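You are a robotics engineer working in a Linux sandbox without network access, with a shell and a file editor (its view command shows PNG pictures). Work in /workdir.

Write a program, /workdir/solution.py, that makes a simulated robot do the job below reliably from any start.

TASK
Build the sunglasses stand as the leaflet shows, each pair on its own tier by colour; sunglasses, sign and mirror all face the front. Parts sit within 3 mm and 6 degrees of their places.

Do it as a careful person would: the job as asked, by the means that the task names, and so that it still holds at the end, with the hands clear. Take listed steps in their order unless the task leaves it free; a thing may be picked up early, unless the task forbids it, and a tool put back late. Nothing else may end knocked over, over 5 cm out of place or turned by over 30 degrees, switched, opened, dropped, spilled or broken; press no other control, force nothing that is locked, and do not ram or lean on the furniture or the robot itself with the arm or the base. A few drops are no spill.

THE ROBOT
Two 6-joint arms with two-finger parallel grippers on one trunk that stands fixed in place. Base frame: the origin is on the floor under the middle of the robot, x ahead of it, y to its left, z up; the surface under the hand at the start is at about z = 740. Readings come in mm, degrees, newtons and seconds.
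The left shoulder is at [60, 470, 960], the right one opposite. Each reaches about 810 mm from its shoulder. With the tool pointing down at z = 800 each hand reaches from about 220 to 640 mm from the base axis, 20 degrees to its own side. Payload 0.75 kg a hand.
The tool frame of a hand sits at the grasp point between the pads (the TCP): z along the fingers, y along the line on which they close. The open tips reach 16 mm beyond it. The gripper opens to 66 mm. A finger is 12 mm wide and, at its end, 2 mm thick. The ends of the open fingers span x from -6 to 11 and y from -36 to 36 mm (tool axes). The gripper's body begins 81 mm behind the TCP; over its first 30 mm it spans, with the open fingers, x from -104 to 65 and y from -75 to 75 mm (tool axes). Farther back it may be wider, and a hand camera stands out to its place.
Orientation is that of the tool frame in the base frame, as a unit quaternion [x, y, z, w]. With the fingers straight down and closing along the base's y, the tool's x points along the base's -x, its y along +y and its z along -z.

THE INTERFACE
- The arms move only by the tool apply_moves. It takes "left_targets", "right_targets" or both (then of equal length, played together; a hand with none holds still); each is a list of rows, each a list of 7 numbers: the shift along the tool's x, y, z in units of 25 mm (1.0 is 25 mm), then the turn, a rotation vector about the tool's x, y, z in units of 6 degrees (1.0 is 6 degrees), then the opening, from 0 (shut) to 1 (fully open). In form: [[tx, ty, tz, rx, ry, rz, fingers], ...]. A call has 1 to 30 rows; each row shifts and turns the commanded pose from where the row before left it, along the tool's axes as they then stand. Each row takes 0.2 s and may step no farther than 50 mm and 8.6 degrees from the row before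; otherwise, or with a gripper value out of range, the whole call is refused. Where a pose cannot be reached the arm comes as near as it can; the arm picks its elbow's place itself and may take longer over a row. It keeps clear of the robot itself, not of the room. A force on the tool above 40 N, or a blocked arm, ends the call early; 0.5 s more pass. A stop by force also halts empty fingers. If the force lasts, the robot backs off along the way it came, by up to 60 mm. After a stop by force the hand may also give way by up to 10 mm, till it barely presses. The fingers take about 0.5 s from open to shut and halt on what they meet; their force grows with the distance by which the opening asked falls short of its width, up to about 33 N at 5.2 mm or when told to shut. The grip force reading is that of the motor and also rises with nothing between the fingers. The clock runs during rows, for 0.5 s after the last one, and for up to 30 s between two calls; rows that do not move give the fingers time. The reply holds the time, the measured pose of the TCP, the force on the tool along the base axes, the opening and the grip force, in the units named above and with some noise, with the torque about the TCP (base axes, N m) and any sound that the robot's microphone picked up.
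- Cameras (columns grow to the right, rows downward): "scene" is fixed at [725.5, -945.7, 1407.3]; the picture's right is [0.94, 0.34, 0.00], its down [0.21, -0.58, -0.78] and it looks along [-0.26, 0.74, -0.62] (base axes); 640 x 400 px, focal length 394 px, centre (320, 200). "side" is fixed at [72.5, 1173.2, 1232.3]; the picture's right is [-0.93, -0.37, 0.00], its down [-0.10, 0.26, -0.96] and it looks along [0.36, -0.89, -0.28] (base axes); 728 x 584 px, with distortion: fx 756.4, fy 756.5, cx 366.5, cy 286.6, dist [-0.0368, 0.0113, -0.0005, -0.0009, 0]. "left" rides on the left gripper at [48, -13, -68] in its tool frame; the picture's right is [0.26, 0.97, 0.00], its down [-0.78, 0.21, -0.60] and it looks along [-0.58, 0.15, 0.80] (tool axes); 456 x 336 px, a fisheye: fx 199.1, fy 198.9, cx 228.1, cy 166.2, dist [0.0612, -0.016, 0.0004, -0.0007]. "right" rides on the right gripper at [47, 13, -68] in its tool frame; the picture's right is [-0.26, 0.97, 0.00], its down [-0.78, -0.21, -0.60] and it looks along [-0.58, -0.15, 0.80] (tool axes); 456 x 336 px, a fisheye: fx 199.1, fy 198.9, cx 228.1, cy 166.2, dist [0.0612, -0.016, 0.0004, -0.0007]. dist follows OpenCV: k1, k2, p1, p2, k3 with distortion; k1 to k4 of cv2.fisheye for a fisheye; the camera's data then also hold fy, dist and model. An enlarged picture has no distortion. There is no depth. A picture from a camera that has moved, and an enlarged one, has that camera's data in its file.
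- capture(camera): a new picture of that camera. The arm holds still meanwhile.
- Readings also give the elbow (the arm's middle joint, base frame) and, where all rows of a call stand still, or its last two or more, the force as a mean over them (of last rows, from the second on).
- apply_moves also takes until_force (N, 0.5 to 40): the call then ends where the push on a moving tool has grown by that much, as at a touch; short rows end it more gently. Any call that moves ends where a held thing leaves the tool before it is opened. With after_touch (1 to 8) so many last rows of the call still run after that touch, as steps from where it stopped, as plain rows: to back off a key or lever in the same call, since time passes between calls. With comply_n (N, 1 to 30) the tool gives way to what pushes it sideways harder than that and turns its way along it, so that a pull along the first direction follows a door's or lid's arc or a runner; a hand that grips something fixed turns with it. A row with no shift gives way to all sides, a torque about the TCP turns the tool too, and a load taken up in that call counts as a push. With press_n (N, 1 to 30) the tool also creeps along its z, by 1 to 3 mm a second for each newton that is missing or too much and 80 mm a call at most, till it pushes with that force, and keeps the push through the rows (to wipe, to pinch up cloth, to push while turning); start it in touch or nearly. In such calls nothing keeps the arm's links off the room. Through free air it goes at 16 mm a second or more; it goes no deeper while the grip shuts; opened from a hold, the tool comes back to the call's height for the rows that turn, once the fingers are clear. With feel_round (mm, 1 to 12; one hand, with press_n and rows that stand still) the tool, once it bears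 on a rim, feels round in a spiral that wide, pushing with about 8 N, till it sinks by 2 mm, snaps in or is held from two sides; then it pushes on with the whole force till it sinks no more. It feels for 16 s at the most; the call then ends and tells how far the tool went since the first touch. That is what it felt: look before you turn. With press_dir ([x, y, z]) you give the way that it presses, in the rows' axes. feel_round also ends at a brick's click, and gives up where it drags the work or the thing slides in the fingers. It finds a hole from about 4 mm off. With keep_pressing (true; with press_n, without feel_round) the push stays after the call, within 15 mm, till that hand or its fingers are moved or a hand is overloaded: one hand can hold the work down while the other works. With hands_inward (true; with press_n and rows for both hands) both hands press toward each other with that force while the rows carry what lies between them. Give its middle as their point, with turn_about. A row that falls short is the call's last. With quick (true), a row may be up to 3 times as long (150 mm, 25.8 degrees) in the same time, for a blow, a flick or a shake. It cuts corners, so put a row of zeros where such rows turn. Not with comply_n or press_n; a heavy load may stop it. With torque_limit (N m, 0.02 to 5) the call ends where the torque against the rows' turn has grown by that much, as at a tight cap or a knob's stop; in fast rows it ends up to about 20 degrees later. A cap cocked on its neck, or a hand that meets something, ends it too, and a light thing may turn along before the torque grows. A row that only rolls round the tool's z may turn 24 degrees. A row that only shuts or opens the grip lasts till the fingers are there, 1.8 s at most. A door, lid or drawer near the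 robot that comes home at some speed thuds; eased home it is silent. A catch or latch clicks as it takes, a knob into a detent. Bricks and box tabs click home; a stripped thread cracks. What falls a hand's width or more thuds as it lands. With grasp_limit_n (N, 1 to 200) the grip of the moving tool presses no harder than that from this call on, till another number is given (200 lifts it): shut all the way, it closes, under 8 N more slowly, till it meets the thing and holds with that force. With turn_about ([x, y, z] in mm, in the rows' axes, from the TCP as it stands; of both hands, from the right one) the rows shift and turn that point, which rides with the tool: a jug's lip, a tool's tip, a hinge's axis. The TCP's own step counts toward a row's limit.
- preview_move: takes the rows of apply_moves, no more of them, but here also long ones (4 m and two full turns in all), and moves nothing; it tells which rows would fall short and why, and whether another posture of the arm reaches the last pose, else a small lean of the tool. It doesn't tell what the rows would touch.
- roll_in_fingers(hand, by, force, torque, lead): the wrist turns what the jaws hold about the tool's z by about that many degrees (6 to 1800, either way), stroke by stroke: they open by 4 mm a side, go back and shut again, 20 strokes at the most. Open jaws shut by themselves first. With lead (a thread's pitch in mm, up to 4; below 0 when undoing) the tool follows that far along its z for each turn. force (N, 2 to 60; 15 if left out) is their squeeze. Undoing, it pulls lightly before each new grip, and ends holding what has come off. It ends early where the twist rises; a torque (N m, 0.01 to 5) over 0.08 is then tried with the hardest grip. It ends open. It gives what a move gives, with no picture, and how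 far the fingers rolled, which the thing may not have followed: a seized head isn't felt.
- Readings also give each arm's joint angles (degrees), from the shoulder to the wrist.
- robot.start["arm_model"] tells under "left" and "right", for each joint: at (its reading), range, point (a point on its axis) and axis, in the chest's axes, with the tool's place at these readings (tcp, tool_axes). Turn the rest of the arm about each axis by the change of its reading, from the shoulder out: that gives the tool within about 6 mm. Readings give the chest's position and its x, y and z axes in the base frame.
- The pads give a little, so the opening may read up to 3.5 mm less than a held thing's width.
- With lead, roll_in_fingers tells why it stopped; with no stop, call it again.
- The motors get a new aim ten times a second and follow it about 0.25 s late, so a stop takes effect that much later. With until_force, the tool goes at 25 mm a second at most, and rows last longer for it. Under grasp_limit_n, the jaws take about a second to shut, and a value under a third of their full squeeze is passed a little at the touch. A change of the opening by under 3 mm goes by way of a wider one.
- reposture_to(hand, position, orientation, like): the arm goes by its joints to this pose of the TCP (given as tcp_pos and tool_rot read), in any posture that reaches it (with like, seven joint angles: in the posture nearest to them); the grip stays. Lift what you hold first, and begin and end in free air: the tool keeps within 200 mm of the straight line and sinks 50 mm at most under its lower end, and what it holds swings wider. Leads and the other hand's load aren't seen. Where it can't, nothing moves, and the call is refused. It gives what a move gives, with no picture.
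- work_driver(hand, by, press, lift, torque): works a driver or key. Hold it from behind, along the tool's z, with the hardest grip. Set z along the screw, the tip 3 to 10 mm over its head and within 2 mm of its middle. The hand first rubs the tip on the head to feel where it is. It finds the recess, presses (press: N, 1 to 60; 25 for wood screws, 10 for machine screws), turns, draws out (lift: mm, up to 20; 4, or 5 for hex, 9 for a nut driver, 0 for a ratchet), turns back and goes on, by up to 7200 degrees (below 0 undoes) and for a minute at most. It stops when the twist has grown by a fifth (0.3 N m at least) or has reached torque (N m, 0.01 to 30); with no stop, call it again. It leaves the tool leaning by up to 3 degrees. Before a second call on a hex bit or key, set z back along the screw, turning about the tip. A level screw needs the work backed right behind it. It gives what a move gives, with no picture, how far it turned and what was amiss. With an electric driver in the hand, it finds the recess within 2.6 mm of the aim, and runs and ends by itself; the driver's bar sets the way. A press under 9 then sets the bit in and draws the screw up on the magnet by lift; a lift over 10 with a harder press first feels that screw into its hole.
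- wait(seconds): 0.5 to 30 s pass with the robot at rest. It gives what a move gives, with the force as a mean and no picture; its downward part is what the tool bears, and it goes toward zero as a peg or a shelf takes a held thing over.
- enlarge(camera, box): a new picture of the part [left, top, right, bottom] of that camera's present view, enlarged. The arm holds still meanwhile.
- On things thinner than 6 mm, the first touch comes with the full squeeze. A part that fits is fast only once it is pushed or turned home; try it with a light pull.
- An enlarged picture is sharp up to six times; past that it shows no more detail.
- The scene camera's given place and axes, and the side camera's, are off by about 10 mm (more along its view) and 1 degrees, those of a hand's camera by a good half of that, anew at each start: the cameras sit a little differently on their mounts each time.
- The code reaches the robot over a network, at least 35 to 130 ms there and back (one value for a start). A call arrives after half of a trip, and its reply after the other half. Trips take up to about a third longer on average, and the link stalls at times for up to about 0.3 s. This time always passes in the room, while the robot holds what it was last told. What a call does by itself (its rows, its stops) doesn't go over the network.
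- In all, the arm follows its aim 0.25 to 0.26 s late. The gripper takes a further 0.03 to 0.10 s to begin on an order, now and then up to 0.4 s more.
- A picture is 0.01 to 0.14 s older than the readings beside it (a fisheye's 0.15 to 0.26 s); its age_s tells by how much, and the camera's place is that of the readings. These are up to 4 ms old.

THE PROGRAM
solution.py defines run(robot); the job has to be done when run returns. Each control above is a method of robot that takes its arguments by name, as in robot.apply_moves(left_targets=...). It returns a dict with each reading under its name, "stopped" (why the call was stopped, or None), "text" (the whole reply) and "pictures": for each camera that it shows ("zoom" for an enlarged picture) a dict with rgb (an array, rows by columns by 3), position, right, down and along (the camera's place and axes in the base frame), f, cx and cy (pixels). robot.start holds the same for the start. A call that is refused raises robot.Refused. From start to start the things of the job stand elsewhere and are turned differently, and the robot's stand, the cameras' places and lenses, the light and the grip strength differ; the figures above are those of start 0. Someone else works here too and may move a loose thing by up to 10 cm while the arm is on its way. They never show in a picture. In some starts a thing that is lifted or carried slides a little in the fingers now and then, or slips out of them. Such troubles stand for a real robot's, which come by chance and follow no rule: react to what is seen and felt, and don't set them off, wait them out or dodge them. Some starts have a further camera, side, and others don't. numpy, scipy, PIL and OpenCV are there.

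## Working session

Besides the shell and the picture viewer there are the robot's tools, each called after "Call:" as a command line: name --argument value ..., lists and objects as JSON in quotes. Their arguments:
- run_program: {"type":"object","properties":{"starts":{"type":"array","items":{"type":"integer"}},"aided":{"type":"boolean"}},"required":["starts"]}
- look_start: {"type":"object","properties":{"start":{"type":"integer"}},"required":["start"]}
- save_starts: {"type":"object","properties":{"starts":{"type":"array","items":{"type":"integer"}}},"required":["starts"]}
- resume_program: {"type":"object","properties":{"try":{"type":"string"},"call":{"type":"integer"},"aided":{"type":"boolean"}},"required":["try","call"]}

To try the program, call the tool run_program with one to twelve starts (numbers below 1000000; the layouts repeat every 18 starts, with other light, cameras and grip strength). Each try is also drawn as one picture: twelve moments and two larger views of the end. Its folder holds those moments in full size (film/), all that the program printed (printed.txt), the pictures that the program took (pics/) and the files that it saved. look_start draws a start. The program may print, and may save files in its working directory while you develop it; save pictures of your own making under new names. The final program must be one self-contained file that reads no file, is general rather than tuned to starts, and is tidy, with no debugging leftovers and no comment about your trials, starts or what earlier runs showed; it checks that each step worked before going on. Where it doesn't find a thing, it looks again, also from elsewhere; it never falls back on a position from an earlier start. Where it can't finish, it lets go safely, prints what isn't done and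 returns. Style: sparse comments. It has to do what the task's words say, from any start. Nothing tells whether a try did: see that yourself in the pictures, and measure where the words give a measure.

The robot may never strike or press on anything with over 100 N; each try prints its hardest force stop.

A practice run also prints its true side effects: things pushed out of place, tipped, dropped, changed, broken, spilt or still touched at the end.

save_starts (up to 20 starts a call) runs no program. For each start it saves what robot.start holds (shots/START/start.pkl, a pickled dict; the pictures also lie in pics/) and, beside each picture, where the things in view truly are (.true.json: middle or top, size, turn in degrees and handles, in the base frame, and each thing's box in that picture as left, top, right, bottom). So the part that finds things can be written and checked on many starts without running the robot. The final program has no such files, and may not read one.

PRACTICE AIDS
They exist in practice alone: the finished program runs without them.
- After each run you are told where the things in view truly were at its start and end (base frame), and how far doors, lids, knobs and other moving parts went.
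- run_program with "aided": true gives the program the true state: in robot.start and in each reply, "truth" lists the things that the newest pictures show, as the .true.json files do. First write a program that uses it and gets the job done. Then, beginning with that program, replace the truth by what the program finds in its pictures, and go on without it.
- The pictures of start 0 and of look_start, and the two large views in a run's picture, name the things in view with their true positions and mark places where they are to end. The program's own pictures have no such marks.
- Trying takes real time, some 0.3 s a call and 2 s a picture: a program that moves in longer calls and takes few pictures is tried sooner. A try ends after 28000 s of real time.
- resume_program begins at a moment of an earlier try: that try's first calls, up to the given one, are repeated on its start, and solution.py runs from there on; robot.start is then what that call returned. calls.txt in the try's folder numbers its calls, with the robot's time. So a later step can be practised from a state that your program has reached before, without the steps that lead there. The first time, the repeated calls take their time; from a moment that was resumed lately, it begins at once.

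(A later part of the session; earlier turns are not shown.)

View /workdir/v/m.jpg

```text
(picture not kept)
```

```bash
cd /workdir; cat src/f_world.py
```

```text
from c_parts import *  #D
from e_arm import *  #D

# ---------------------------------------------------------------- what is known of the arms and the parts

CALIBRATION_DOUBT = np.r_[[2.5, 2, 2, 3, 2, 3], [0, 0.15, 0.3, 0.5, 0.8, 0], [3, 3, 3, 0.3, 0.3, 0.3], LOCAL_DOUBT,
                          [4, 4, 9, 0.6, 0.6, 0.6]]
PROPPED = np.array([0, 0, 7, 5, 5, 0])
LEANING = np.diag([0.5, 0.5, 0.2, 5, 0.3, 0.5]) ** 2  # the play of a plate in the holder's slot
HINGED = np.diag([0.5, 0.5, 0.5, 1.2, 0.5, 5]) ** 2
MODEL_DOUBT = np.array([0.15, 0.15, 0.2, 0.2, 0.2, 0.15])


def on_table(shift, turn):
    return np.array([shift, shift, 0.2, 0.1, 0.1, turn])


def lying(T, rest):
    """The pose near T in which a part lies on the table in this way."""
    level = T @ inv(rest)
    return flat(*level[:2, 3], TABLE, heading(level[:3, 0])) @ rest


class Part:
    """A thing and its pose: in the base frame, or in the tool's frame while a hand holds it."""

    def __init__(self, kind, shape, T, span):
        self.kind, self.shape, self.T, self.span = kind, shape, T, span
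        self.hand, self.built, self.score, self.unseen = None, False, 0.0, False
        self.parent = self.place = self.shuns = None
        self.failed, self.folds = [], (0, 0)

    def where(self):
        return self.hand.tool() @ self.T if self.hand else self.T


class World:
    """One Kalman filter over both arms' calibration and the poses of all parts."""

    def __init__(self, arms):
        self.arms, self.parts, self.cov = arms, [], np.zeros((0, 0))
        for arm in arms:
            arm.span, arm.seen_from = self.extend(CALIBRATION), arm.q
            self.cov[arm.span, arm.span] = np.diag(CALIBRATION_DOUBT ** 2)

    def extend(self, n):
        self.cov = np.pad(self.cov, (0, n))
        return slice(len(self.cov) - n, len(self.cov))

    def add(self, kind, T, doubt):
        part = Part(kind, SHAPES[kind], T, self.extend(6))
        self.parts.append(part)
        self.put(part, T, doubt)
        return part

    def put(self, part, T, doubt, hand=None, link=None):
        """Sets a part's pose anew; link tells how it moves with the filter's other numbers."""
        part.T, part.hand = T, hand
        link = np.zeros((6, len(self.cov))) if link is None else link
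        shared = link @ self.cov
        own = shared @ link.T
        self.cov[part.span], self.cov[:, part.span] = shared, shared.T
        self.cov[part.span, part.span] = own
        self.blur([part], doubt)

    def tie(self, part, parent, T, doubt):
        """Sets a part at the pose T in another's frame."""
        link = np.zeros((6, len(self.cov)))
        link[:, parent.span] = adjoint(inv(T))
        self.put(part, parent.T @ T, doubt, None, link)

    def blur(self, parts, doubt):
        """Adds a shared doubt, given along the axes of the base or, for a held part, at the fingertips."""
        frame, root = pose(PINCH if parts[0].hand else parts[0].T[:3, 3]), np.zeros((len(self.cov), 6))
        if parts[0].hand and parts[0].kind in TABS and parts[0].hand.width < 8:  # a plate lies flat on the pads
            doubt = np.tile((1, 0.3), 3) * doubt
        for part in parts:
            root[part.span] = adjoint(inv(part.T) @ frame) * doubt
        self.cov += root @ root.T

    def age(self, arm, kept=1.0):
        """The part of an arm's error that the calibration lacks changes as the arm moves or bears a load."""
        way = norm((arm.q - arm.seen_from) * [1, 1, 1, 0.7, 0.7, 0.4])
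        kept *= np.exp(-(way / 50) ** 2 - way / 400 - 0.001)
        rows = np.arange(arm.span.start, arm.span.stop)
        local = rows[LOCAL]
        self.cov[local] *= kept
        self.cov[:, local] *= kept
        self.cov[local, local] += (1 - kept ** 2) * LOCAL_DOUBT ** 2
        self.cov[rows, rows] += (1 - kept ** 2) * (0.01 * CALIBRATION_DOUBT) ** 2
        arm.cal[LOCAL] *= kept
        arm.seen_from = arm.q

    def predict(self, arm, part):
        """A part's pose in an arm's camera, and how that depends on the filter's numbers."""
        link = np.zeros((6, len(self.cov)))
        if part.span:
            link[:, part.span] = np.eye(6)
        if part.hand is arm:
            T = inv(arm.eye()) @ part.T
            link[:, arm.span][:, MOUNT] = -adjoint(inv(T))
        else:
            T = inv(arm.camera()) @ part.T
            link[:, arm.span] = -adjoint(inv(part.T)) @ arm.sensitivity()
        return T, link

    def absorb(self, arm, part, fit):
        total = np.zeros(len(self.cov))
        for _ in range(2):
            T, link = self.predict(arm, part)
            sight = unit(inv(T)[:3, 3] - part.shape.centre)
            floor = np.diag(MODEL_DOUBT ** 2)
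            floor[:3, :3] += np.outer(sight, sight) * (0.003 * norm(T[:3, 3])) ** 2
            floor *= max(1, fit.strain / 2.5) ** 4
            shared = self.cov @ link.T
            gain = shared @ np.linalg.inv(np.eye(6) + fit.info @ (link @ shared + floor))
            step = gain @ (fit.info @ (twist(inv(T) @ fit.T) + link @ total) + fit.pull) - total
            total += step
            for other in self.arms:
                other.cal += step[other.span]
            for other in self.parts:
                other.T = other.T @ nudge(step[other.span])
        self.cov -= gain @ fit.info @ shared.T
        self.cov = (self.cov + self.cov.T) / 2
        part.score = fit.score

    def screens(self, arm, part):
        """The solids that may hide a part from an arm's camera, in that camera's frame."""
        view = inv(arm.camera())
        solids = [moved(fingers(other.width, -38 if other is arm else -60).screen, view @ other.tool())
                  for other in self.arms]
        target = app(view @ part.where(), part.shape.centre)
        for other in self.parts:
            T = view @ other.where()
            centre = app(T, other.shape.centre)
            along = np.clip(centre @ target / (target @ target), 0, 1)
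            if other is not part and norm(centre - along * target) < other.shape.radius + along * part.shape.radius:
                solids.append(moved(other.shape.screen, T))
        return np.concatenate(solids)

    def fit(self, arm, pic, part, extra=0.0):
        T, link = self.predict(arm, part)
        cov = 2 * link @ self.cov @ link.T + np.diag((2 * MODEL_DOUBT) ** 2) + extra
        return Fit(pic, part.shape, T, cov, self.screens(arm, part))

    def fit_hinged(self, arm, pic, part, extra=0.0):
        """Fits a part; sunglasses that fit badly are also tried with folded temples, and keep the better shape."""
        fit, shape, folds = self.fit(arm, pic, part, extra), part.shape, list(part.folds)
        if part.kind not in STYLES or part.built or fit.weakest > 0.4 or fit.expected < 0.4:
            return fit
        part.shape = FRONTS[part.kind]
        front = self.fit(arm, pic, part, extra)
        if front.good:
            screens = np.r_[self.screens(arm, part), moved(part.shape.screen, front.T)]
            for i, side in enumerate((-1, 1)):
                tries = [Fit(pic, TEMPLES[part.kind], front.T @ hinge(side, fold), HINGED, screens)
                         for fold in (folds[i], 4, 17, 30, 43)]
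                best = max(tries, key=lambda fit: fit.good * fit.score * fit.fill)
                if best.good and best.score > 0.42:
                    folds[i] = max(side * heading((inv(front.T) @ best.T)[:3, 0]), 0)
            part.shape = sunglasses(part.kind, folds)
            folded = self.fit(arm, pic, part, extra)
            dbg.log("  folds", np.round(folds, 1), "%.2f %.2f -> %.2f %.2f" % (fit.score, fit.weakest, folded.score, folded.weakest))  #D
            if folded.good and folded.score + folded.weakest > fit.score + fit.weakest + 0.1:
                part.folds = folds
                return folded
        part.shape = shape
        return fit

    def locate_camera(self, arm, shots, needed):
        """Finds how the camera sits on the hand, from (picture, opening) pairs of the fingers; tells whether it did."""
        cal, cov, results = arm.cal, self.cov, []
        for start in lattice(*[(0, -1.6, 1.6)] * 3):
            arm.cal, self.cov, scores = cal.copy(), cov.copy(), []
            arm.cal[MOUNT][:3] += start * np.sqrt(np.diag(cov)[arm.span][MOUNT][:3])
            for pic, opening in shots:
                tips = Part("fingers", fingers(opening), np.eye(4), None)
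                tips.hand, pic.blind[:] = arm, False
                T, link = self.predict(arm, tips)
                fit = Fit(pic, tips.shape, T, link @ self.cov @ link.T + np.diag(MODEL_DOUBT ** 2), tips.shape.core[:0])
                scores.append(fit.score)
                if fit.score > 0.3:
                    self.absorb(arm, tips, fit)
            results.append((min(scores), arm.cal, self.cov))
            self.trials = [(round(r[0], 2), r[1][MOUNT][:3].round(1).tolist()) for r in results]  #D
            if min(scores) > 0.72:
                break
        score, arm.cal, self.cov = max([*results, (needed, cal, cov)], key=lambda result: result[0])
        return score > needed

    def silhouettes(self, arm, pic, parts):
        mask, view = np.zeros(pic.rgb.shape[:2], np.uint8), inv(arm.camera())
        hulls = [app(inv(arm.eye()), points) for points in np.split(fingers(arm.width, -45).edges[:, :3], 2)]
        for part in parts:
            hulls += list(app(view @ part.where(), part.shape.corners).reshape(-1, 8, 3))
        for points in hulls:
            if points[:, 2].min() > 1:
                cv2.fillConvexPoly(mask, cv2.convexHull(pic.project(points).clip(-9000, 9000).astype(np.int32)), 1)
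        return cv2.dilate(mask, np.ones((5, 5), np.uint8)) > 0

    def proposals(self, arm, pic, shape, rest, known, allowed):
        """Poses on the table at which the shape's spots fall on unexplained patches of their own tint."""
        spots = shape.spots[shape.spots[:, 3:6] @ rest[2, :3] > -0.9]
        spots = spots[RNG.permutation(len(spots))[:90]]
        points, normals, tints = app(rest, spots[:, :3]), spots[:, 3:6] @ rest[:3, :3].T, spots[:, 6].astype(int)
        key, camera, period = tints.min(), arm.camera(), shape.period if abs(rest[2, 2]) > 0.99 else 360
        masks = {t: cv2.morphologyEx(np.uint8(pic.tints[t] > 0.5), cv2.MORPH_OPEN, np.ones((2, 2))) for t in set(tints)}
        pixels = np.argwhere(masks[key] & ~known)[:, ::-1]
        if len(pixels) < 60:
            return []
        costs = np.full((ANY + 1, *(pic.size[::-1] + 2)), 0.45, np.float32)
        for tint, mask in masks.items():
            gap = cv2.distanceTransform(1 - mask, cv2.DIST_L2, 3) * (camera[2, 3] - TABLE) / pic.f[0]
            costs[tint, 1:-1, 1:-1] = np.where(known, 0.45, np.minimum(gap / 4, 1))

        def cost(cloud):
            T = inv(camera) @ pose(np.c_[cloud[:, :2], np.full(len(cloud), TABLE)], spin(2, cloud[:, 2]))
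            uv = np.clip(np.rint(pic.project(app(T, points))) + 1, 0, pic.size + 1).astype(int)
            facing = (unit(inv(T)[:, None, :3, 3] - points) * normals).sum(2) > 0.1
            weight = np.where(facing, 1, 0.3 if shape.plain else 0.01)
            return (weight * costs[tints, uv[..., 1], uv[..., 0]]).sum(1) / weight.sum(1)

        yaw, anchor = RNG.uniform(0, 360, 2000), RNG.choice(points[tints == key], 2000)
        rays = pic.rays(RNG.choice(pixels, 2000)) @ camera[:3, :3].T
        hits = camera[:3, 3] + rays * (TABLE + anchor[:, 2:] - camera[2, 3]) / np.minimum(rays[:, 2:], -0.05)
        cloud = np.c_[(hits - (spin(2, yaw) @ anchor[..., None])[..., 0])[:, :2], yaw]
        for keep, jitter in ((24, 8), (18, 5), (12, 3), (8, 1.5), (6, 0)):
            cloud = cloud[allowed(cloud[:, :2])]
            if not len(cloud):
                return []
            value, leaders = cost(cloud), []
            while len(leaders) < keep and value.min() < (0.7 if jitter else 0.3):
                leaders.append(cloud[value.argmin()])
                offset = cloud - leaders[-1]
                turn = (offset[:, 2] + period / 2) % period - period / 2
                value[(norm(offset[:, :2], axis=1) < 0.25 * shape.radius) & (abs(turn) < 25)] = 1
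            cloud = np.repeat(np.reshape(leaders, (-1, 3)), 40 if jitter else 1, 0)
            spread = jitter * np.r_[[max(1, shape.radius / 90)] * 2, 1] * (np.arange(len(cloud)) % 40 > 0)[:, None]
            cloud = cloud + spread * RNG.normal(size=cloud.shape)
        return [flat(x, y, TABLE, yaw) @ rest for x, y, yaw in cloud]

    def guess(self, arm, pic, kind, T, slack):
        """Fits a shape near a pose that was proposed from this same picture; slack lets it lie less flat."""
        part = Part(kind, SHAPES[kind], T, None)
        seen, link = self.predict(arm, part)
        root = adjoint(inv(T) @ pose(app(T, part.shape.centre))) * (on_table(60, 30) + slack)
        sight, up = unit(inv(seen)[:3, 3] - part.shape.centre), T[2, :3]
        info = np.linalg.inv(2 * link @ self.cov @ link.T + root @ root.T + np.diag(MODEL_DOUBT ** 2))
        across = (np.eye(3) - np.outer(sight, sight)) @ adjoint(pose(-part.shape.centre))[:3]
        info += across.T @ across / (2.5 + (part.shape.radius / 70) ** 2) ** 2
        info[3:, 3:] += np.outer(up, up) / 5 ** 2
        return Fit(pic, part.shape, seen, np.linalg.inv(info), self.screens(arm, part))

    def search(self, arm, pic, wanted, allowed, slack=0):
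        """Adds the parts that this picture shows, of the wanted (kind, resting pose) pairs."""
        known, found = self.silhouettes(arm, pic, [part for part in self.parts if part.kind != "holder"]), []
        fits = [(self.guess(arm, pic, kind, T, slack), kind, rest) for kind, rest in wanted
                for T in self.proposals(arm, pic, SHAPES[kind], rest, known, allowed)]
        self.tried = [(f, k, arm.camera() @ f.T) for f, k, _ in fits if f.n]  #D
        for fit, kind, rest in sorted(fits, key=lambda f: -(f[0].score + f[0].weakest / 2) * f[0].fill):
            score, weakest = (0.34, 0) if kind in STYLES and np.any(slack) else (0.44, 0.3)  # temples may have folded
            if fit.score < score or fit.weakest < weakest or fit.fill < 0.5 or fit.n < 40 or not self.missing(kind):
                continue
            if kind in SLOTS and fit.facing < 0.15:
                continue
            uv = pic.project(app(fit.T, SHAPES[kind].spots[:, :3]))
            shows = pic.inside(uv, 0)
            if not shows.any() or known[tuple(uv[shows].astype(int).T[::-1])].mean() > 0.45:
                continue
            part = Part(kind, SHAPES[kind], lying(arm.camera() @ fit.T, rest), None)
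            if shows.mean() > 0.75:
                part = self.add(kind, part.T, on_table(60, 30) + (0.5 * PROPPED if kind == "leaflet" else slack))
                self.absorb(arm, part, fit)
                found.append(part)
            known |= self.silhouettes(arm, pic, [part])
        return found

    def missing(self, kind):
        return COUNT[kind] - sum(part.kind == kind for part in self.parts)
```

```bash
cd /workdir; grep -n "GRASP\|RESULT\|try\|TROUBLE\|INSPECT\|RESEAT\|PARK\|PASS\|SITE\|home\|held" runs/043_start252/log.txt | cut -c1-150 | sed -n '12,110p'
```

```text
102: 269   home 1.4
103: 269   try 0 True [0. 0.] [0. 0.]
105: 272   RESULT sign True 0.73 0.58 [-0.2 -0.4  0.3  0.5 -0.5 -0.1]
107: 274 GRASP beam right 32 [ 302.  -454.3  740. ] tilt 9.0 skew 0 at [0.  0.  7.5]
113: 286   held [-0.   0.  -1.  -0.1 -0.5  0. ]
124: 299   home 0.7
125: 299   try 0 True [0. 0.] [ 0.3 -0.8]
127: 301   RESULT beam True 0.52 0.58 [ 0.1 -0.1 -0.1  0.2 -0.5 -0.1]
129: 303 GRASP temple bar right 117 [ 627.5 -509.6  740. ] tilt 0.0 skew 0 at [0.  0.  7.5]
135: 315   held [ 1.3  0.1 -0.8 -0.1  0.1  0.1]
145: 327   home 0.3
147: 328   try 0 True [0. 0.] [-0.4  0.6]
149: 331   RESULT temple bar True 0.71 0.72 [ 0.4 -0.9  0.1  0.5  0.1 -0.5]
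152: 333 GRASP grooved bar right 122 [ 484.  -280.3  740. ] tilt -0.0 skew 0 at [0. 0. 9.]
158: 345   held [-0.  -0.  -0.  -0.1  0.2 -0.1]
168: 356   home -0.1
170: 357   try 0 True [0. 0.] [-0.2  0.1]
172: 360   RESULT grooved bar True 0.61 0.57 [ 0.3 -0.2  0.1  0.2  0.  -0.5]
175: 363 GRASP yellow sunglasses left 33 [339.5 264.  740.1] tilt 18.0 skew 0 at [ 3.5  0.  29.5]
183: 377   held [-0.3  0.1 -0.7 -0.1 -0.3  0.3]
200: 397   try 0 True [0. 0.] [0. 0.]
202: 400   RESULT yellow sunglasses True 0.55 0.55 [ 0.6  1.4 -0.1  0.1 -0.9 -0.4]
204: 405 GRASP post right 28 [ 314.3 -254.5  740. ] tilt 0.0 skew 0 at [ 0.  0. 40.]
210: 417   held [ 0.6 -0.   0.   0.1  0.1  0.1]
221: 430   home 0.3
222: 430   try 0 True [0. 0.] [ 0.5 -0.2]
224: 433   RESULT post True 0.58 0.60 [-0.   0.1 -0.4  0.1 -0.4  0.5]
226: 435 GRASP beam right 94 [ 337.4 -311.7  739.9] tilt 0.0 skew 0 at [0.  0.  7.5]
232: 445   held [ 0.6  0.  -1.5 -0.2 -0.3  0.1]
242: 460   home 0.7
243: 460   try 0 True [0. 0.] [ 0.  -0.3]
245: 465   RESULT beam True 0.52 0.59 [ 0.1 -0.4  0.5  0.3  0.5 -0.2]
247: 467 GRASP temple bar right 40 [ 560.2 -511.6  740.1] tilt -0.0 skew 0 at [0.  0.  7.5]
255: 480   held [ 0.4 -0.2  1.5  0.3 -0.3 -0.2]
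266: 496   home 0.3
268: 497   try 0 True [0. 0.] [-1.4  0.5]
270: 501   RESULT temple bar True 0.67 0.67 [-0.2  1.3  0.3 -0.2 -0.2  0.5]
273: 503 GRASP grooved bar right 63 [ 682.2 -132.3  740. ] tilt 45.0 skew -35 at [0. 0. 9.]
279: 515   held [-1.  -0.   0.2 -0.3  0.   0.2]
280: 515 PARK grooved bar [ 531.5 -149.9] 38 208.0 -128.0
285: 534 GRASP grooved bar right 42 [ 531.6 -148.9  740. ] tilt -0.0 skew 0 at [0. 0. 9.]
294: 543   held [ 0.1 -0.  -0.6 -0.1 -0.4  0.1]
304: 558   home -0.1
306: 559   try 0 True [0. 0.] [-0.2  0.4]
308: 562   RESULT grooved bar True 0.60 0.57 [-0.4  0.3  0.2 -0.2  0.1  0.2]
311: 566 GRASP teal sunglasses left 36 [472.8 426.7 740. ] tilt 27.0 skew 0 at [ 3.5  0.  29. ]
317: 578   held [ 0.8  0.1  0.1 -0.2 -0.9  0.1]
328: 592   try 0 True [0. 0.] [0. 0.]
330: 596   RESULT teal sunglasses True 0.53 0.51 [ 0.7  0.2  0.6 -0.4 -0.1  0.5]
332: 598 GRASP post right 84 [ 553.5 -317.1  740. ] tilt 0.0 skew 0 at [ 0.  0. 40.]
338: 611   held [ 0.6 -0.1 -0.1  0.1  0.   0. ]
348: 622   home 0.4
349: 622   try 0 True [0. 0.] [-0.4  0.6]
351: 625   RESULT post True 0.58 0.54 [-0.   0.6  0.3  0.1 -0.  -0. ]
353: 627 GRASP beam right 155 [ 689.  -316.5  740. ] tilt 27.0 skew 0 at [ 0.   0.  19.5]
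359: 638   held [-0.4 -0.  -0.9 -0.6 -0.8 -0. ]
370: 652   home -0.3
371: 652   try 0 True [0. 0.] [-0.5 -0.1]
373: 656   RESULT beam True 0.47 0.52 [-0.3  0.4 -0.2 -0.9  1.  -0.1]
375: 657 GRASP temple bar right 117 [ 515.1 -485.9  740. ] tilt 0.0 skew 0 at [0.  0.  7.5]
381: 667   held [-0.2  0.1 -0.8  0.  -0.2 -0. ]
391: 679   home 1.4
393: 680   try 0 True [0. 0.] [0.3 0.1]
395: 683   RESULT temple bar True 0.67 0.65 [ 0.7 -0.9  0.7  0.1  0.2  0.5]
398: 685 GRASP grooved bar right 58 [ 731.9 -491.3  739.9] tilt 36.0 skew -44 at [ 0. -0.  9.]
408: 696 TROUBLE the grooved bar has slid in the fingers 
409: 697   REPLY stopped in row 2 (right hand): the held thing left the tool; the commanded pose is now the measured one | right joints allow a turn a
410: 697 STOP stopped in row 2 (right hand): the held thing left the tool; the commanded pose is now the measured one []
420: 708 GRASP grooved bar right 52 [ 711.4 -547.5  740. ] tilt 36.0 skew 0 at [0. 0. 9.]
426: 717   held [-1.9 -0.  -0.4 -0.1 -0.2  0. ]
436: 730   home 0.4
438: 731   try 0 True [0. 0.] [0.3 0.5]
440: 735   RESULT grooved bar True 0.59 0.50 [-0.1  0.5  0.4  0.4 -0.3  0.2]
443: 738 GRASP pink sunglasses left 27 [493.1 115.1 740. ] tilt 0.0 skew 0 at [ 3.5  0.  31. ]
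449: 753   held [-1.3  0.  -0.7 -0.2  0.4  0.1]
450: 754 PARK pink sunglasses [388.6 135.5] 18 51.0 278.0
455: 765 GRASP pink sunglasses left 39 [387.4 134.7 740. ] tilt 36.0 skew 0 at [ 3.5  0.  31. ]
461: 773   held [ 0.7  0.   1.2 -0.1  0.2  0.3]
477: 789   try 0 True [0. 0.] [0. 0.]
479: 795   RESULT pink sunglasses True 0.50 0.42 [ 0.2  0.4  0.2  0.1 -1.   0.3]
481: 796 GRASP post right 34 [590.9 -17.3 739.9] tilt 36.0 skew 0 at [ 0.  0. 40.]
487: 808   held [ 0.8 -0.1 -0.3 -0.1  0.2  0.1]
498: 827   home 1.1
499: 827   try 0 True [0. 0.] [0.4 0.1]
501: 830   RESULT post True 0.66 0.63 [-0.2 -0.2  0.6 -0.2  0.1  0.1]
503: 831 GRASP cap right 26 [ 414.  -548.2  739.9] tilt -18.0 skew 0 at [ 0.  0. 40.]
509: 841   held [-0.5 -0.  -0.5  0.4 -0.1  0. ]
519: 858   home 0.3
520: 858   try 0 True [0. 0.] [0.1 0.4]
522: 862   RESULT cap True 0.74 0.70 [ 0.2 -0.2  0.3  0.1 -0.   0.2]
524: 863 GRASP mirror left 25 [576.2 268.1 757.9] tilt 45.0 skew 0 at [ 0.  0. 50.]
530: 874   held [ 0.7 -0.  -0.7 -0.  -0.1 -0. ]
544: 928   home -1.1
545: 928   try 0 True [0. 0.] [0. 0.]
547: 934   RESULT mirror True 0.50 0.45 [ 0.3  0.1 -0.4  0.5 -0.2 -0.3]
551: 944 INSPECT pink sunglasses 2 [ 0.6 -0.3  0.3 -0.2 -0.1  0.5]
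554: 957 INSPECT teal sunglasses 2 [ 2.4  1.4  0.6 -0.2 -0.1  1.8]
557: 973 INSPECT yellow sunglasses 2 [ 3.7  3.8  0.7  0.  -0.5  2.1]
558: 973 RESEAT yellow sunglasses 76.33921060562461
```

```bash
cd /workdir; cat src/c_parts.py
```

```text
from b_shape import *  #D

# ---------------------------------------------------------------- the kit (front along -y, z = 0 where a part rests)


def plinth():
    shape = Shape().block(0, 0, 0, 22, 120, 172, 10, 0.3, BLACK).hole(0, -72, 22, 81, 5.9, ANY)
    return shape.block(0, 26, 22, 36, 24, 48, 2, 0.2, WALNUT).tenon(26, 36, 74, 12, 22, WALNUT).done()


def beam():
    shape = Shape().block(0, 0, 0, 12, 28, 160, 4, 0.3, OAK).block(0, 0, 12, 24, 24, 48, 2, 0.3, OAK)
    for y in (-65, 65):
        shape.tenon(y, 12, 21.3, 18, 7, OAK)
    return shape.hole(0, 0, 24, 12.9, 22.9, OAK).hole(0, 0, 0, 12.9, 22.9, OAK, -Z).done()


def temple_bar():
    shape = Shape().block(0, 0, 0, 10, 166, 24, 0.8, 0.8, OAK).hole(0, 0, 10, 18.6, 7.6, OAK)
    for x in (-79.5, 79.5):
        shape.block(x, 0, 10, 17, 7, 24, 0.8, 0.8, OAK)
    return shape.hole(0, 0, 0, 18.6, 7.6, OAK, -Z).done()


def grooved_bar():
    shape = Shape().block(0, 0, 0, 10, 120, 24, 0.8, 0.8, WALNUT).hole(0, 0, 10, 18.6, 7.6, WALNUT)
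    for y in (-8.8, 8.8):
        shape.block(0, y, 10, 15, 120, 6.4, 0.8, 0.8, WALNUT)
    return shape.hole(0, 0, 0, 18.6, 7.6, WALNUT, -Z).done()


def post():
    shape = Shape().block(0, 0, 0, 54, 24, 48, 2, 0.2, WALNUT).tenon(0, 54, 92, 12, 22, WALNUT)
    return shape.hole(0, 0, 0, 12.9, 22.9, WALNUT, -Z).done()


def cap():
    shape = Shape().block(0, 0, 0, 53.5, 51.7, 37.7, 2.3, 0.1, OAK).hole(0, 0, 53.5, 36.8, 6.8, OAK)
    return shape.hole(0, 0, 0, 12.9, 22.9, OAK, -Z).done()


STYLES = {"yellow sunglasses": (YELLOW, 21.5, 3.3, 0), "teal sunglasses": (TEAL, 20.8, 2, 0.005),
          "pink sunglasses": (PINK, 23.2, 2, 0)}  # tint, half the rim's height, its squareness and its upsweep


def hinge(side, fold):
    return flat(side * 69.5, 3, 0, side * fold)


def temple(kind, shape, T=np.eye(4)):
    tint, half = STYLES[kind][:2]
    root, bend, tip = app(T, [(0, 0, half + 11), (0, 93, half + 11), (0, 130, 1.5)])
    return shape.rod(root, bend, 3.2, 8, 1.3, tint).rod(bend, tip, 3.2, 8, 1.3, tint, True)


def sunglasses(kind, folds=(0, 0)):
    """The front, with a temple for each angle by which one is folded in."""
    tint, half, power, sweep = STYLES[kind]
    shape = Shape(0.25).rod((-7, 0, half + 8), (7, 0, half + 8), 6, 8, 1.4, tint)
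    for k in (-1, 1):
        rims = [oval(0, 0, 30.7 - inset, half - inset, power) for inset in (1.4, 3.3)]
        outer, inner = (p + [k * 36.5, 0, half] + sweep * np.outer((k * p[:, 0]).clip(0) * p[:, 2].clip(0), Z + k * X)
                        for p in rims)
        shape.plate(outer, 6, 1.4, tint)
        for face in (Y, -Y):
            shape.loop(inner + 1.6 * face, -1, face, 1.4, tint)
        shape.rod((k * 65, 0, half + 11), (k * 71.8, 0, half + 11), 6, 10, 1.4, tint, True)
        if folds:
            temple(kind, shape, hinge(k, folds[k > 0]))
    return shape.done()


def sign():
    shape = Shape().block(0, 0, -10, 28, 80, 5, 0.2, 0.2, RED, False)
    shape.loop(oval(0, 14.5, 37.2, 11.2, 2, 0.1) - 2.6 * Y, 0, -Y, 0, RED, -1)
    for z, tint in ((1.5, RED), (7, WHITE), (22, WHITE), (27, RED)):
        shape.patch(np.array([0, -2.5, z]), 40 * X, 0.1 * Z, -Y, tint)
    for x in (-38.7, 38.7):
        shape.patch(np.array([x, -2.5, 14]), 0.1 * X, 14 * Z, -Y, RED)
    return shape.patch(np.array([0, 2.5, 14]), 40 * X, 14 * Z, Y, RED).done()


def mirror():
    shape = Shape().plate(oval(0, 31, 49, 30, 2, 15), 6.2, 1, WALNUT).box(pose((0, 0, -5)), (36, 6, 10))
    shape.loop(oval(0, 31, 45.3, 26.2, 2, 12) - 3.1 * Y, 0, -Y, 0, WALNUT, -1)
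    shape.spots += [[*p, *Z, WALNUT] for p in np.linspace((-35, 0, 62), (35, 0, 62), 8)]
    for face, tint in ((-Y, GLASS), (Y, WALNUT)):
        shape.patch(31 * Z + 3.1 * face, 40 * X, 24 * Z, face, tint)
    return shape.done()


def holder():
    return Shape().block(0, 0, 0, 18, 110.3, 80, 6, 0.5, WHITE).done()


def leaflet(width=426, height=303, lean=29.7):
    shape, board = Shape(), pose((0, 0, 2), spin(0, -lean))
    up, back = board[:3, 2], board[:3, 1]
    shape.box(board @ pose((0, 2, height / 2)), (width, 4, height)).box(pose((0, 85, 60)), (width, 60, 120))
    rim = app(board, oval(0, height / 2, width / 2, height / 2, 2, 0.1))
    for p, t in zip(rim, unit(np.roll(rim, -1, 0) - np.roll(rim, 1, 0))):
        shape.edges.append([*p, *t, *-back, *-back, 0, ANY, -1])
    shape.patch(app(board, [0, 0, height / 2]), 0.63 * width * X, 0.62 * height * up, -back, PRINT)
    halo = app(board, oval(0, height / 2, width / 2 + 14, height / 2 + 14, 2, 10))
    shape.spots += [[*p, *-back, BLANK] for p in halo[::2] if p[2] > 0]
    return shape.done(False)


SHAPES = {"plinth": plinth(), "beam": beam(), "temple bar": temple_bar(), "grooved bar": grooved_bar(),
          "post": post(), "cap": cap(), "sign": sign(), "mirror": mirror(), "holder": holder(), "leaflet": leaflet(),
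          **{kind: sunglasses(kind) for kind in STYLES}}
FRONTS = {kind: sunglasses(kind, None) for kind in STYLES}
TEMPLES = {kind: temple(kind, Shape(0.25)).done() for kind in STYLES}
COUNT = {kind: 3 if kind in ("beam", "temple bar", "grooved bar", "post") else 1 for kind in SHAPES}
FIXTURES = ("holder", "leaflet")
HOLDER_TOP = 18.0
TABS = {"sign": np.array([40, 2.5]), "mirror": np.array([18, 3])}
SLOTS = {"sign": pose((0, -25, HOLDER_TOP)), "mirror": pose((0, 25, HOLDER_TOP))}


def leaflet_steps():
    """Each step's part, the earlier step whose part takes it, its place there and how deep it goes in."""
    steps, core, top = [("plinth", 0, (0, 0, 0), 0), ("sign", 0, (0, -72, 22), 10)], 0, np.array([0, 26, 36])
    for colour in ("yellow", "teal", "pink"):
        n = len(steps)
        steps += [("beam", core, top, 38), ("temple bar", n, (0, 65, 12), 9), ("grooved bar", n, (0, -65, 12), 9),
                  (colour + " sunglasses", n + 2, (0, 0, 10), 5), ("post", core, top + 24 * Z, 14)]
        core, top = n + 4, 54 * Z
    return steps + [("cap", core, top, 38), ("mirror", core + 1, (0, 0, 53.5), 10)]


STEPS = leaflet_steps()
```

```bash
cd /workdir; sed -n '523,600p' runs/043_start252/log.txt | cut -c1-230; grep -n "mirror" runs/043_start252/calls.txt | head -3; awk 'NR>=560 && NR<=600' runs/043_start252/calls.txt | cut -c1-140
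```

```text
 862 CHECKPOINT 569 mirror
 863 GRASP mirror left 25 [576.2 268.1 757.9] tilt 45.0 skew 0 at [ 0.  0. 50.]
 868 L150 l mirror[0.48 0.47 0.93 n100 s0.4] holder[0.55 0.47 0.97 n103 s0.9]
 870 L151 l mirror[0.48 0.46 0.92 n105 s1.2] holder[0.47 0.48 0.98 n58 s0.9]
 871   at grip [ 0.2  0.  -0.5]
 872   width 4.9 6.2
 874 L152 l mirror[0.37 0.36 0.93 n60 s0.2] holder[0.49 0.49 0.98 n65 s0.8]
 874   held [ 0.7 -0.  -0.7 -0.  -0.1 -0. ]
 880 L153 l mirror[0.45 0.44 0.94 n55 s0.4] cap[0.76 0.54 0.99 n139 s0.5] !post[0.00 0.00 0.00 n0 s0.0] pink[0.62 0.56 0.66 n430 s0.8] !tbar[0.00 0.00 0.00 n0 s0.0] !beam[0.00 0.00 0.00 n0 s0.0] gbar[0.54 0.36 0.76 n214 s0.7]
 882   carry   [ 1.4 -1.  -1.2  0.1 -0.3  0.1] [ 2.3 -2.   1.6]
 883   carry   [ 0.8 -1.3 -2.1  0.2 -0.3 -0.1] [ 8.5 -8.4  4.5]
 884 L154 l mirror[0.45 0.43 0.92 n58 s0.3] cap[0.64 0.50 0.83 n30 s0.4] !post[0.00 0.00 0.00 n0 s0.0] pink[0.60 0.53 0.71 n328 s0.8] !beam[0.00 0.00 0.00 n0 s0.0] gbar[0.49 0.47 0.67 n111 s0.4] tbar[0.69 0.54 0.80 n58 s0.4]
 884 CHECKPOINT 585 enter
 889   carry   [ 2.3  0.6 -2.3  0.2 -0.3 -0.1] [ 5.4 -5.7  0.9]
 890   carry   [ 2.9 -0.3 -1.3 -0.1 -0.5  0.3] [ 5.7 -4.9  1.5]
 896   carry T [ 0.2  0.7  0.2  0.  -0.2  0.1] [-2.9  3.4 -1. ]
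 901   carry T [ 2.1 -0.7 -1.4 -0.2 -0.2  0.3] [-5.   4.  -2.7]
 912   carry T [ 0.7  0.2 -1.   0.  -0.   0.2] [-5.6  4.4 -2.8]
 915   carry T [ 0.7  1.  -1.   0.1 -0.2 -0.1] [-5.6  4.5 -3.5]
 922   carry T [-0.4  0.8 -0.4  0.2  0.1  0.2] [-5.5  5.1 -4.4]
 928   carry T [-0.1  0.5 -1.1 -0.1  0.   0.1] [-6.3  6.8 -4.4]
 928   home -1.1
 928   try 0 True [0. 0.] [0. 0.]
 933 L155 l mirror[0.50 0.48 0.95 n106 s0.6] cap[0.54 0.48 0.88 n56 s0.9] !post[0.00 0.00 0.00 n0 s0.0] pink[0.46 0.40 0.48 n381 s0.3] !beam[0.00 0.00 0.00 n0 s0.0] tbar[0.60 0.52 0.70 n283 s1.0] gbar[0.59 0.50 0.63 n51 s0.3]
 934   RESULT mirror True 0.50 0.45 [ 0.3  0.1 -0.4  0.5 -0.2 -0.3]
 934 CHECKPOINT 597 review
 939 L156 r pink[0.51 0.49 0.68 n500 s0.8] gbar[0.48 0.45 0.87 n257 s0.9] post[0.81 0.61 0.98 n88 s0.6] beam[0.68 0.50 0.95 n76 s0.6] post[0.75 0.63 0.91 n70 s0.5] cap[0.70 0.52 0.98 n57 s0.7] teal[0.58 0.55 0.81 n239 s0.3]
 944 L157 l pink[0.53 0.50 0.80 n500 s1.5] gbar[0.53 0.49 0.85 n261 s1.6] post[0.72 0.66 0.99 n92 s0.4] beam[0.53 0.42 0.98 n127 s0.6] post[0.77 0.61 0.98 n43 s0.6] cap[0.80 0.57 0.98 n61 s0.4] teal[0.60 0.55 0.93 n253 s0.9]
 944 INSPECT pink sunglasses 2 [ 0.6 -0.3  0.3 -0.2 -0.1  0.5]
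 950 L158 r teal[0.44 0.37 0.77 n473 s2.0] gbar[0.62 0.42 0.70 n224 s1.4] post[0.49 0.45 0.80 n62 s1.1] beam[0.69 0.61 0.91 n85 s0.9] gbar[0.53 0.46 0.95 n113 s0.7] beam[0.65 0.52 0.91 n184 s1.4] post[0.66 0.55 0.92 n73 s0.7]
 957 L159 l teal[0.52 0.51 0.96 n500 s3.6] gbar[0.57 0.49 0.78 n145 s2.2] post[0.74 0.50 0.95 n42 s1.8] beam[0.57 0.33 0.92 n137 s0.6] gbar[0.55 0.51 0.91 n45 s0.6] beam[0.68 0.53 0.98 n128 s0.6] post[0.63 0.50 0.99 n43 s0.7]
 957 INSPECT teal sunglasses 2 [ 2.4  1.4  0.6 -0.2 -0.1  1.8]
 964 L160 r yellow[0.42 0.35 0.82 n468 s2.0] gbar[0.48 0.44 0.74 n210 s1.8] plinth[0.74 0.62 0.96 n137 s0.9] post[0.74 0.50 0.87 n47 s0.2] beam[0.73 0.45 0.94 n83 s0.8] gbar[0.53 0.51 0.82 n115 s0.8] beam[0.63 0.51 0.94 n187 s1.6]
 973 L161 l yellow[0.47 0.47 0.68 n500 s2.4] gbar[0.58 0.49 0.89 n104 s2.7] post[0.70 0.50 0.89 n37 s0.6] plinth[0.51 0.48 0.97 n95 s1.1] beam[0.60 0.33 0.96 n155 s1.1] beam[0.66 0.53 0.98 n128 s1.6] gbar[0.74 0.52 0.85 n32 s0.4]
 973 INSPECT yellow sunglasses 2 [ 3.7  3.8  0.7  0.  -0.5  2.1]
 973 RESEAT yellow sunglasses 76.33921060562461
 973 GRASP yellow sunglasses left 262 [384.7 -38.4 798.1] tilt 51.0 skew 14 at [36.5  0.  39. ]
 979 L162 l yellow[0.51 0.36 0.77 n165 s2.8] gbar[0.58 0.44 0.95 n159 s1.7] post[0.78 0.63 0.99 n47 s1.4] plinth[0.52 0.31 0.86 n121 s1.1] beam[0.59 0.50 0.98 n134 s1.0] !beam[0.00 0.00 0.00 n0 s0.0] gbar[0.46 0.44 0.84 n205 s1.6]
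 983 L163 l yellow[0.47 0.44 0.65 n198 s2.7] gbar[0.52 0.29 0.79 n179 s0.3] !post[0.00 0.00 0.00 n0 s0.0] plinth[0.49 0.41 0.95 n34 s1.3] !beam[0.00 0.00 0.00 n0 s0.0] gbar[0.47 0.35 0.72 n184 s0.6] beam[0.59 0.47 0.90 n29 s1.4]
 985   at grip [-0.8  0.8  0.3]
 988   width 6.3 6.0
 989 L164 l yellow[0.34 0.34 0.12 n128 s1.8] !gbar[0.22 0.19 0.93 n190 s1.2] !post[0.00 0.00 0.00 n0 s0.0] !plinth[0.00 0.00 0.00 n0 s0.0] !gbar[0.08 0.13 0.51 n162 s1.0] beam[0.41 0.44 0.50 n30 s2.1] !beam[0.00 0.00 0.00 n0 s0.0]
1000   carry   [ 0.4 -1.3  0.9 -0.   0.3  0.1] [ 8.4 -4.9 -3.4]
1003   carry   [ 0.6 -1.3  0.9  0.   0.2  0. ] [ 5.6 -2.7 -2.9]
1007   carry   [ 0.6 -1.4  1.  -0.1  0.2  0. ] [ 4.1 -3.5 -4. ]
1010   carry   [ 0.7 -1.8  0.7 -0.2  0.   0.1] [ 7.5 -4.  -3.8]
1013   carry   [ 1.  -1.8  0.6 -0.3 -0.1  0. ] [ 8.  -5.1 -3. ]
1014 L165 l !yellow[0.00 0.00 0.00 n0 s0.0] !gbar[0.24 0.26 0.96 n138 s3.6] plinth[0.50 0.43 0.92 n46 s0.4] !post[0.00 0.00 0.00 n0 s0.0] !gbar[0.06 0.12 0.39 n138 s0.5] !beam[0.00 0.00 0.00 n0 s0.0] beam[0.42 0.45 0.75 n29 s1.9]
1014   lay [ 1.  -1.6  2.  -0.3 -0.1  0. ] [0. 0.]
1018   carry   [ 1.  -1.5  0.7 -0.3 -0.1  0.2] [ 9.1 -5.6 -2.9]
1021   carry   [ 1.2 -1.5  0.5 -0.1  0.1  0.2] [-0.4  1.7  2.1]
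1024   carry   [ 1.3 -1.4  0.4  0.   0.   0.2] [-1.3  1.1  2.9]
1027   carry   [ 1.2 -1.5  0.4 -0.   0.3  0.2] [ 2.7 -2.1  2.4]
1030   carry   [ 1.3 -1.5  0.3  0.   0.2  0.3] [10.  -6.  -3.6]
1031 L166 l !yellow[0.00 0.00 0.00 n0 s0.0] gbar[0.46 0.37 0.95 n130 s4.7] plinth[0.52 0.43 0.92 n46 s0.3] !post[0.00 0.00 0.00 n0 s0.0] !gbar[0.10 0.13 0.55 n153 s1.2] !beam[0.00 0.00 0.00 n0 s0.0] beam[0.52 0.50 0.75 n28 s0.5]
1032   lay [ 1.3 -1.7  1.6  0.1  0.2  0.4] [0. 0.]
1036   carry   [ 1.5 -1.5  0.4  0.1  0.2  0.4] [ 3.2 -2.1 -4.1]
1040   carry   [ 1.3 -1.5  1.6  0.   0.1  0.2] [ 0.   1.1 -3.4]
1044   carry   [ 1.4 -1.9 -0.3 -0.2 -0.   0.4] [-3.3  3.6  2.9]
1049   carry   [ 1.5 -1.9 -0.4  0.1 -0.2  0.4] [-3.6  4.   2.1]
1053   carry   [ 1.3 -1.6 -0.2 -0.1  0.1  0.2] [11.6 -6.4 -4.5]
1054 L167 l !yellow[0.00 0.00 0.00 n0 s0.0] gbar[0.55 0.48 0.88 n128 s5.0] plinth[0.52 0.42 0.92 n46 s0.2] !post[0.00 0.00 0.00 n0 s0.0] !beam[0.00 0.00 0.00 n0 s0.0] !gbar[0.12 0.14 0.69 n147 s1.7] !beam[0.10 0.16 0.75 n28 s0.8]
1055   lay [ 1.4 -1.7  1.2 -0.1  0.1  0.2] [0. 0.]
1068 L168 r yellow[0.51 0.41 0.69 n433 s1.2] gbar[0.55 0.54 0.83 n210 s4.1] post[0.75 0.50 0.86 n46 s0.1] plinth[0.75 0.63 0.97 n131 s0.7] !gbar[0.10 0.08 0.61 n149 s2.5] beam[0.72 0.40 0.95 n81 s1.1] beam[0.57 0.49 0.89 n210 s3.0
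1077 L169 l yellow[0.61 0.57 0.90 n379 s1.4] gbar[0.37 0.35 0.76 n197 s2.5] plinth[0.48 0.48 0.99 n109 s0.5] post[0.56 0.50 0.86 n45 s0.6] beam[0.56 0.54 0.99 n152 s0.9] gbar[0.41 0.27 0.77 n128 s2.9] beam[0.44 0.34 0.69 n165 s3.3
1077 INSPECT yellow sunglasses 2 [ 1.9  0.9  0.6 -0.1 -0.  -1. ]
560 868.3 s apply_moves
561 868.4 s enlarge
562 869.9 s apply_moves
563 870.9 s apply_moves
564 872.0 s apply_moves
565 874.8 s apply_moves
566 876.0 s apply_moves
567 877.6 s apply_moves
568 877.7 s enlarge
569 879.6 s apply_moves
570 884.0 s apply_moves
571 888.6 s apply_moves
572 888.6 s enlarge
573 890.4 s apply_moves
574 891.8 s apply_moves
575 891.9 s enlarge
576 893.4 s apply_moves
577 894.5 s apply_moves
578 896.5 s apply_moves
579 896.6 s enlarge
580 903.6 s apply_moves
581 905.2 s apply_moves
582 905.3 s enlarge
583 907.7 s apply_moves
584 908.9 s apply_moves
585 909.0 s enlarge
586 914.5 s apply_moves
587 915.5 s apply_moves
588 916.7 s apply_moves
589 918.7 s apply_moves
590 923.6 s apply_moves
591 925.2 s apply_moves
592 928.0 s apply_moves
593 930.6 s apply_moves
594 932.8 s apply_moves
595 934.2 s apply_moves
596 934.3 s enlarge
597 936.1 s apply_moves
598 940.3 s apply_moves
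599 943.7 s apply_moves
600 943.8 s enlarge
```

```bash
cd /workdir; cat src/e_arm.py | sed -n '60,224p'
```

```text
        waist = spin(2, q[0])
        elbow = self.shoulder + self.lengths[0] * (waist @ spin(1, q[1] + self.crook))[..., 2]
        fore = waist @ spin(1, q[1] + q[2] - 90) @ spin(0, q[3])
        wrist = elbow + self.lengths[1] * fore[..., 0]
        R = fore @ spin(1, q[4] + 90) @ spin(2, q[5])
        shoulder = np.broadcast_to(self.shoulder, elbow.shape)
        axes = waist[..., 2], waist[..., 1], waist[..., 1], fore[..., 0], fore[..., 1], R[..., 2]
        places = shoulder, shoulder, elbow, wrist, wrist, wrist
        return pose(wrist + self.lengths[2] * R[..., 2], R), np.stack(places, -2), np.stack(axes, -2)

    def fk(self, q):
        return self.chain(q)[0]

    def ik(self, T):
        a, b, c = self.lengths
        wrist = T[..., :3, 3] - c * T[..., :3, 2] - self.shoulder
        far = norm(wrist, axis=-1)
        rise = np.degrees(np.arccos(wrist[..., 2] / far))
        lean, bend = (np.degrees(np.arccos(np.clip(v, -1, 1))) for v in (
            (a * a + far * far - b * b) / (2 * a * far), (far * far - a * a - b * b) / (2 * a * b)))
        q = [heading(wrist), rise - lean - self.crook, bend + self.crook]
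        R = np.swapaxes(spin(2, q[0]) @ spin(1, q[1] + q[2] - 90), -1, -2) @ T[..., :3, :3]
        wrist_angles = np.degrees([np.arctan2(R[..., 1, 2], -R[..., 2, 2]), np.arccos(np.clip(R[..., 0, 2], -1, 1)),
                                   np.arctan2(R[..., 0, 1], -R[..., 0, 0])])
        return np.stack([*q, *wrist_angles], -1)

    def weight(self, q):
        """The torque of the arm's own weight on each joint, in N m."""
        T, places, axes = self.chain(q)
        elbow, wrist, tcp = places[..., 2, :], places[..., 3, :], T[..., :3, 3]
        loads = ((7.8, 0.3 * self.shoulder + 0.7 * elbow, 1), (3.1, 0.65 * elbow + 0.35 * wrist, 2),
                 (4.0, 0.2 * elbow + 0.8 * wrist, 3), (7.6, 0.6 * wrist + 0.4 * tcp, 4))
        return sum((np.cross(centre[..., None, :] - places, -load * Z) * axes).sum(-1) * (np.arange(6) <= joint)
                   for load, centre, joint in loads) / 1000

    def error(self, q):
        return self.cal[OFFSET] + self.cal[FLEX] * self.weight(q)

    def footing(self):
        return pose(self.shoulder) @ nudge(self.cal[BASE]) @ pose(-self.shoulder)

    def tool(self, q=None):
        """Where the tool truly is when the joints read q."""
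        q = self.q if q is None else q
        return self.footing() @ self.fk(q + self.error(q)) @ nudge(self.cal[LOCAL])

    def joints(self, T):
        """What the joints read when the tool truly is at T."""
        q = self.ik(inv(self.footing()) @ T @ inv(nudge(self.cal[LOCAL])))
        return q - self.error(q - self.cal[OFFSET])

    def eye(self):
        return self.mount @ nudge(self.cal[MOUNT])

    def camera(self):
        return self.tool() @ self.eye()

    def sensitivity(self):
        """How the camera moves in the base frame with each number of the calibration."""
        T, places, axes = self.chain(self.q + self.error(self.q))
        turns = np.r_[np.radians(np.cross(places, axes)).T, axes.T]
        return np.c_[turns, turns * self.weight(self.q), adjoint(pose(self.shoulder)), adjoint(T),
                     adjoint(T @ self.mount)]

    def ease(self, q):
        """How far, in degrees, a posture is from the joints' ends, a stretched elbow and a straight wrist."""
        end = np.minimum(q - self.limits[:, 0], self.limits[:, 1] - q).min(-1)
        awkward = np.minimum(q - [-100, -90, self.crook + 18, -125, 14, -180], [100, 90, 168, 125, 180, 180] - q)
        return np.minimum(awkward.min(-1), np.minimum(end - 1, 4 * (end - 3)))

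    def read(self, reply):
        R = Rotation.from_quat(reply[self.name + "_tool_rot"]).as_matrix()
        self.q = self.ik(pose(reply[self.name + "_tcp_pos"], R))
        self.width, self.force = reply[self.name + "_grip_width"], np.array(reply[self.name + "_force"])

    def play(self, commands, rest=1, **options):
        """Sends the command through these joint angles, each at its pace; tells why it was stopped, if it was."""
        rows, here, q = [], self.fk(self.command), self.command
        for goal, pace in commands:
            way = self.fk(np.linspace(q, goal, 9))
            steps = inv(way[:-1]) @ way[1:]
            size = 8 * max(norm(steps[:, :3, 3], axis=1).max() / 44, norm(rotvec(steps), axis=1).max() / 7.6)
            for T in self.fk(np.linspace(q, goal, int(size / pace) + 2)[1:]):
                rows.append([*(twist(inv(here) @ T) / [25, 25, 25, 6, 6, 6]), self.opening / OPEN])
                here = T
            q = goal
        rows += [[0, 0, 0, 0, 0, 0, self.opening / OPEN]] * rest
        for i in range(0, len(rows), 30):
            targets = {self.name + "_targets": np.array(rows[i:i + 30]).tolist()}
            reply = self.robot.apply_moves(**targets, **options)
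            self.read(reply)
            if reply["stopped"] or "short by" in reply["text"]:
                dbg.log("STOP", reply["stopped"], [s for s in reply["text"].split("\n") if "short" in s])  #D
                self.command, self.adrift = self.aim(self.q, 0), True
                return reply["stopped"] or "a row fell short"
        self.command = q
        return None

    def anchor(self):
        """Rows only shift the command, so it is set outright whenever it is not known."""
        T, self.adrift = self.fk(self.command), False
        readings = self.command * [-self.side, 1, 1, -self.side, 1, -self.side]
        try:
            self.read(self.robot.reposture_to(hand=self.name, position=T[:3, 3].tolist(),
                                              orientation=Rotation.from_matrix(T[:3, :3]).as_quat().tolist(),
                                              like=np.insert(readings, 2, 0).tolist()))
        except self.robot.Refused:
            self.adrift = True

    def aim(self, q, strain):
        """The command that brings the readings to q, against each joint's sag and friction."""
        load = self.weight(q)
        return q + self.bias - GIVE * load + (FRICTION + DRAG * abs(load)) * strain

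    def move(self, path, pace=1.0, push=None):
        """Moves the readings through these postures; with push, in touch, it ends bearing down with so many newtons."""
        commands, q, strain = [], self.q, self.strain
        start, sent = self.q, self.command  #D
        for goal in path:
            wanted = np.where(abs(goal - q) > 0.06, np.sign(goal - q), strain)
            if (wanted != strain)[1:3].any() and (pace < 1 or not commands):
                commands.append((self.aim(q, np.where(wanted == strain, wanted, 0.7 * wanted)), max(pace, 0.5)))
            commands.append((self.aim(goal, wanted), pace))
            before, q, strain = q, goal, wanted
        if push:
            T, places, axes = self.chain(q)
            torque = (np.cross(T[:3, 3] - places, -push * Z) * axes).sum(1) / 1000
            commands.append((self.aim(q, strain) + GIVE * torque, pace))
        stopped = self.play(commands)
        went = self.q - before
        self.strain = np.where(abs(went) > 0.25, np.sign(went), strain)
        if push is None and not stopped:
            self.bias += (0.7 if self.adrift else 0.25) * (self.command - self.aim(self.q, self.strain))
        dbg.moved(self, start, sent, path)  #D
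        return stopped

    def relax(self):
        self.strain = np.zeros(6)
        self.play([(self.aim(self.q, 0), 0.5)])

    def jaws(self, opening, **options):
        self.opening = opening
        return self.play([], rest=2, **options)

    def zoom(self, points, margin=0.04):
        """An enlarged picture that shows these points of the base frame."""
        cam = app(inv(self.camera()), points)
        xy = np.clip(cam[:, :2] / np.maximum(cam[:, 2:], 1), [-1.3, -1.05], [1.3, 1.0])
        low, high = xy.min(0) - margin, xy.max(0) + margin
        rim = lattice(*np.linspace(low, high, 5).T)
        lens = self.lens
        K = np.array([[lens["f"], 0, lens["cx"]], [0, lens["fy"], lens["cy"]], [0, 0, 1]])
        uv = cv2.fisheye.distortPoints(rim[None], K, np.array(lens["dist"]))[0].reshape(5, 5, 2)
        box = [uv[0, :, 0].max(), uv[:, 0, 1].max(), uv[-1, :, 0].min(), uv[:, -1, 1].min()]
        return self.enlarge(box)

    def enlarge(self, box):
        size = np.array(self.lens["rgb"].shape[1::-1])
        low = np.clip(box[:2], 0, size - 60)
        box = np.r_[low, np.clip(box[2:], low + 60, size)]
        shot = self.robot.enlarge(camera=self.name, box=[int(v) for v in box])["pictures"]["zoom"]
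        dbg.SHOT[0] += 1  #D
        pic = Picture(shot, self.white)
        pic.mask_dark(moved(fingers(self.width, -60, 3).screen, inv(self.eye())))
        return pic
```

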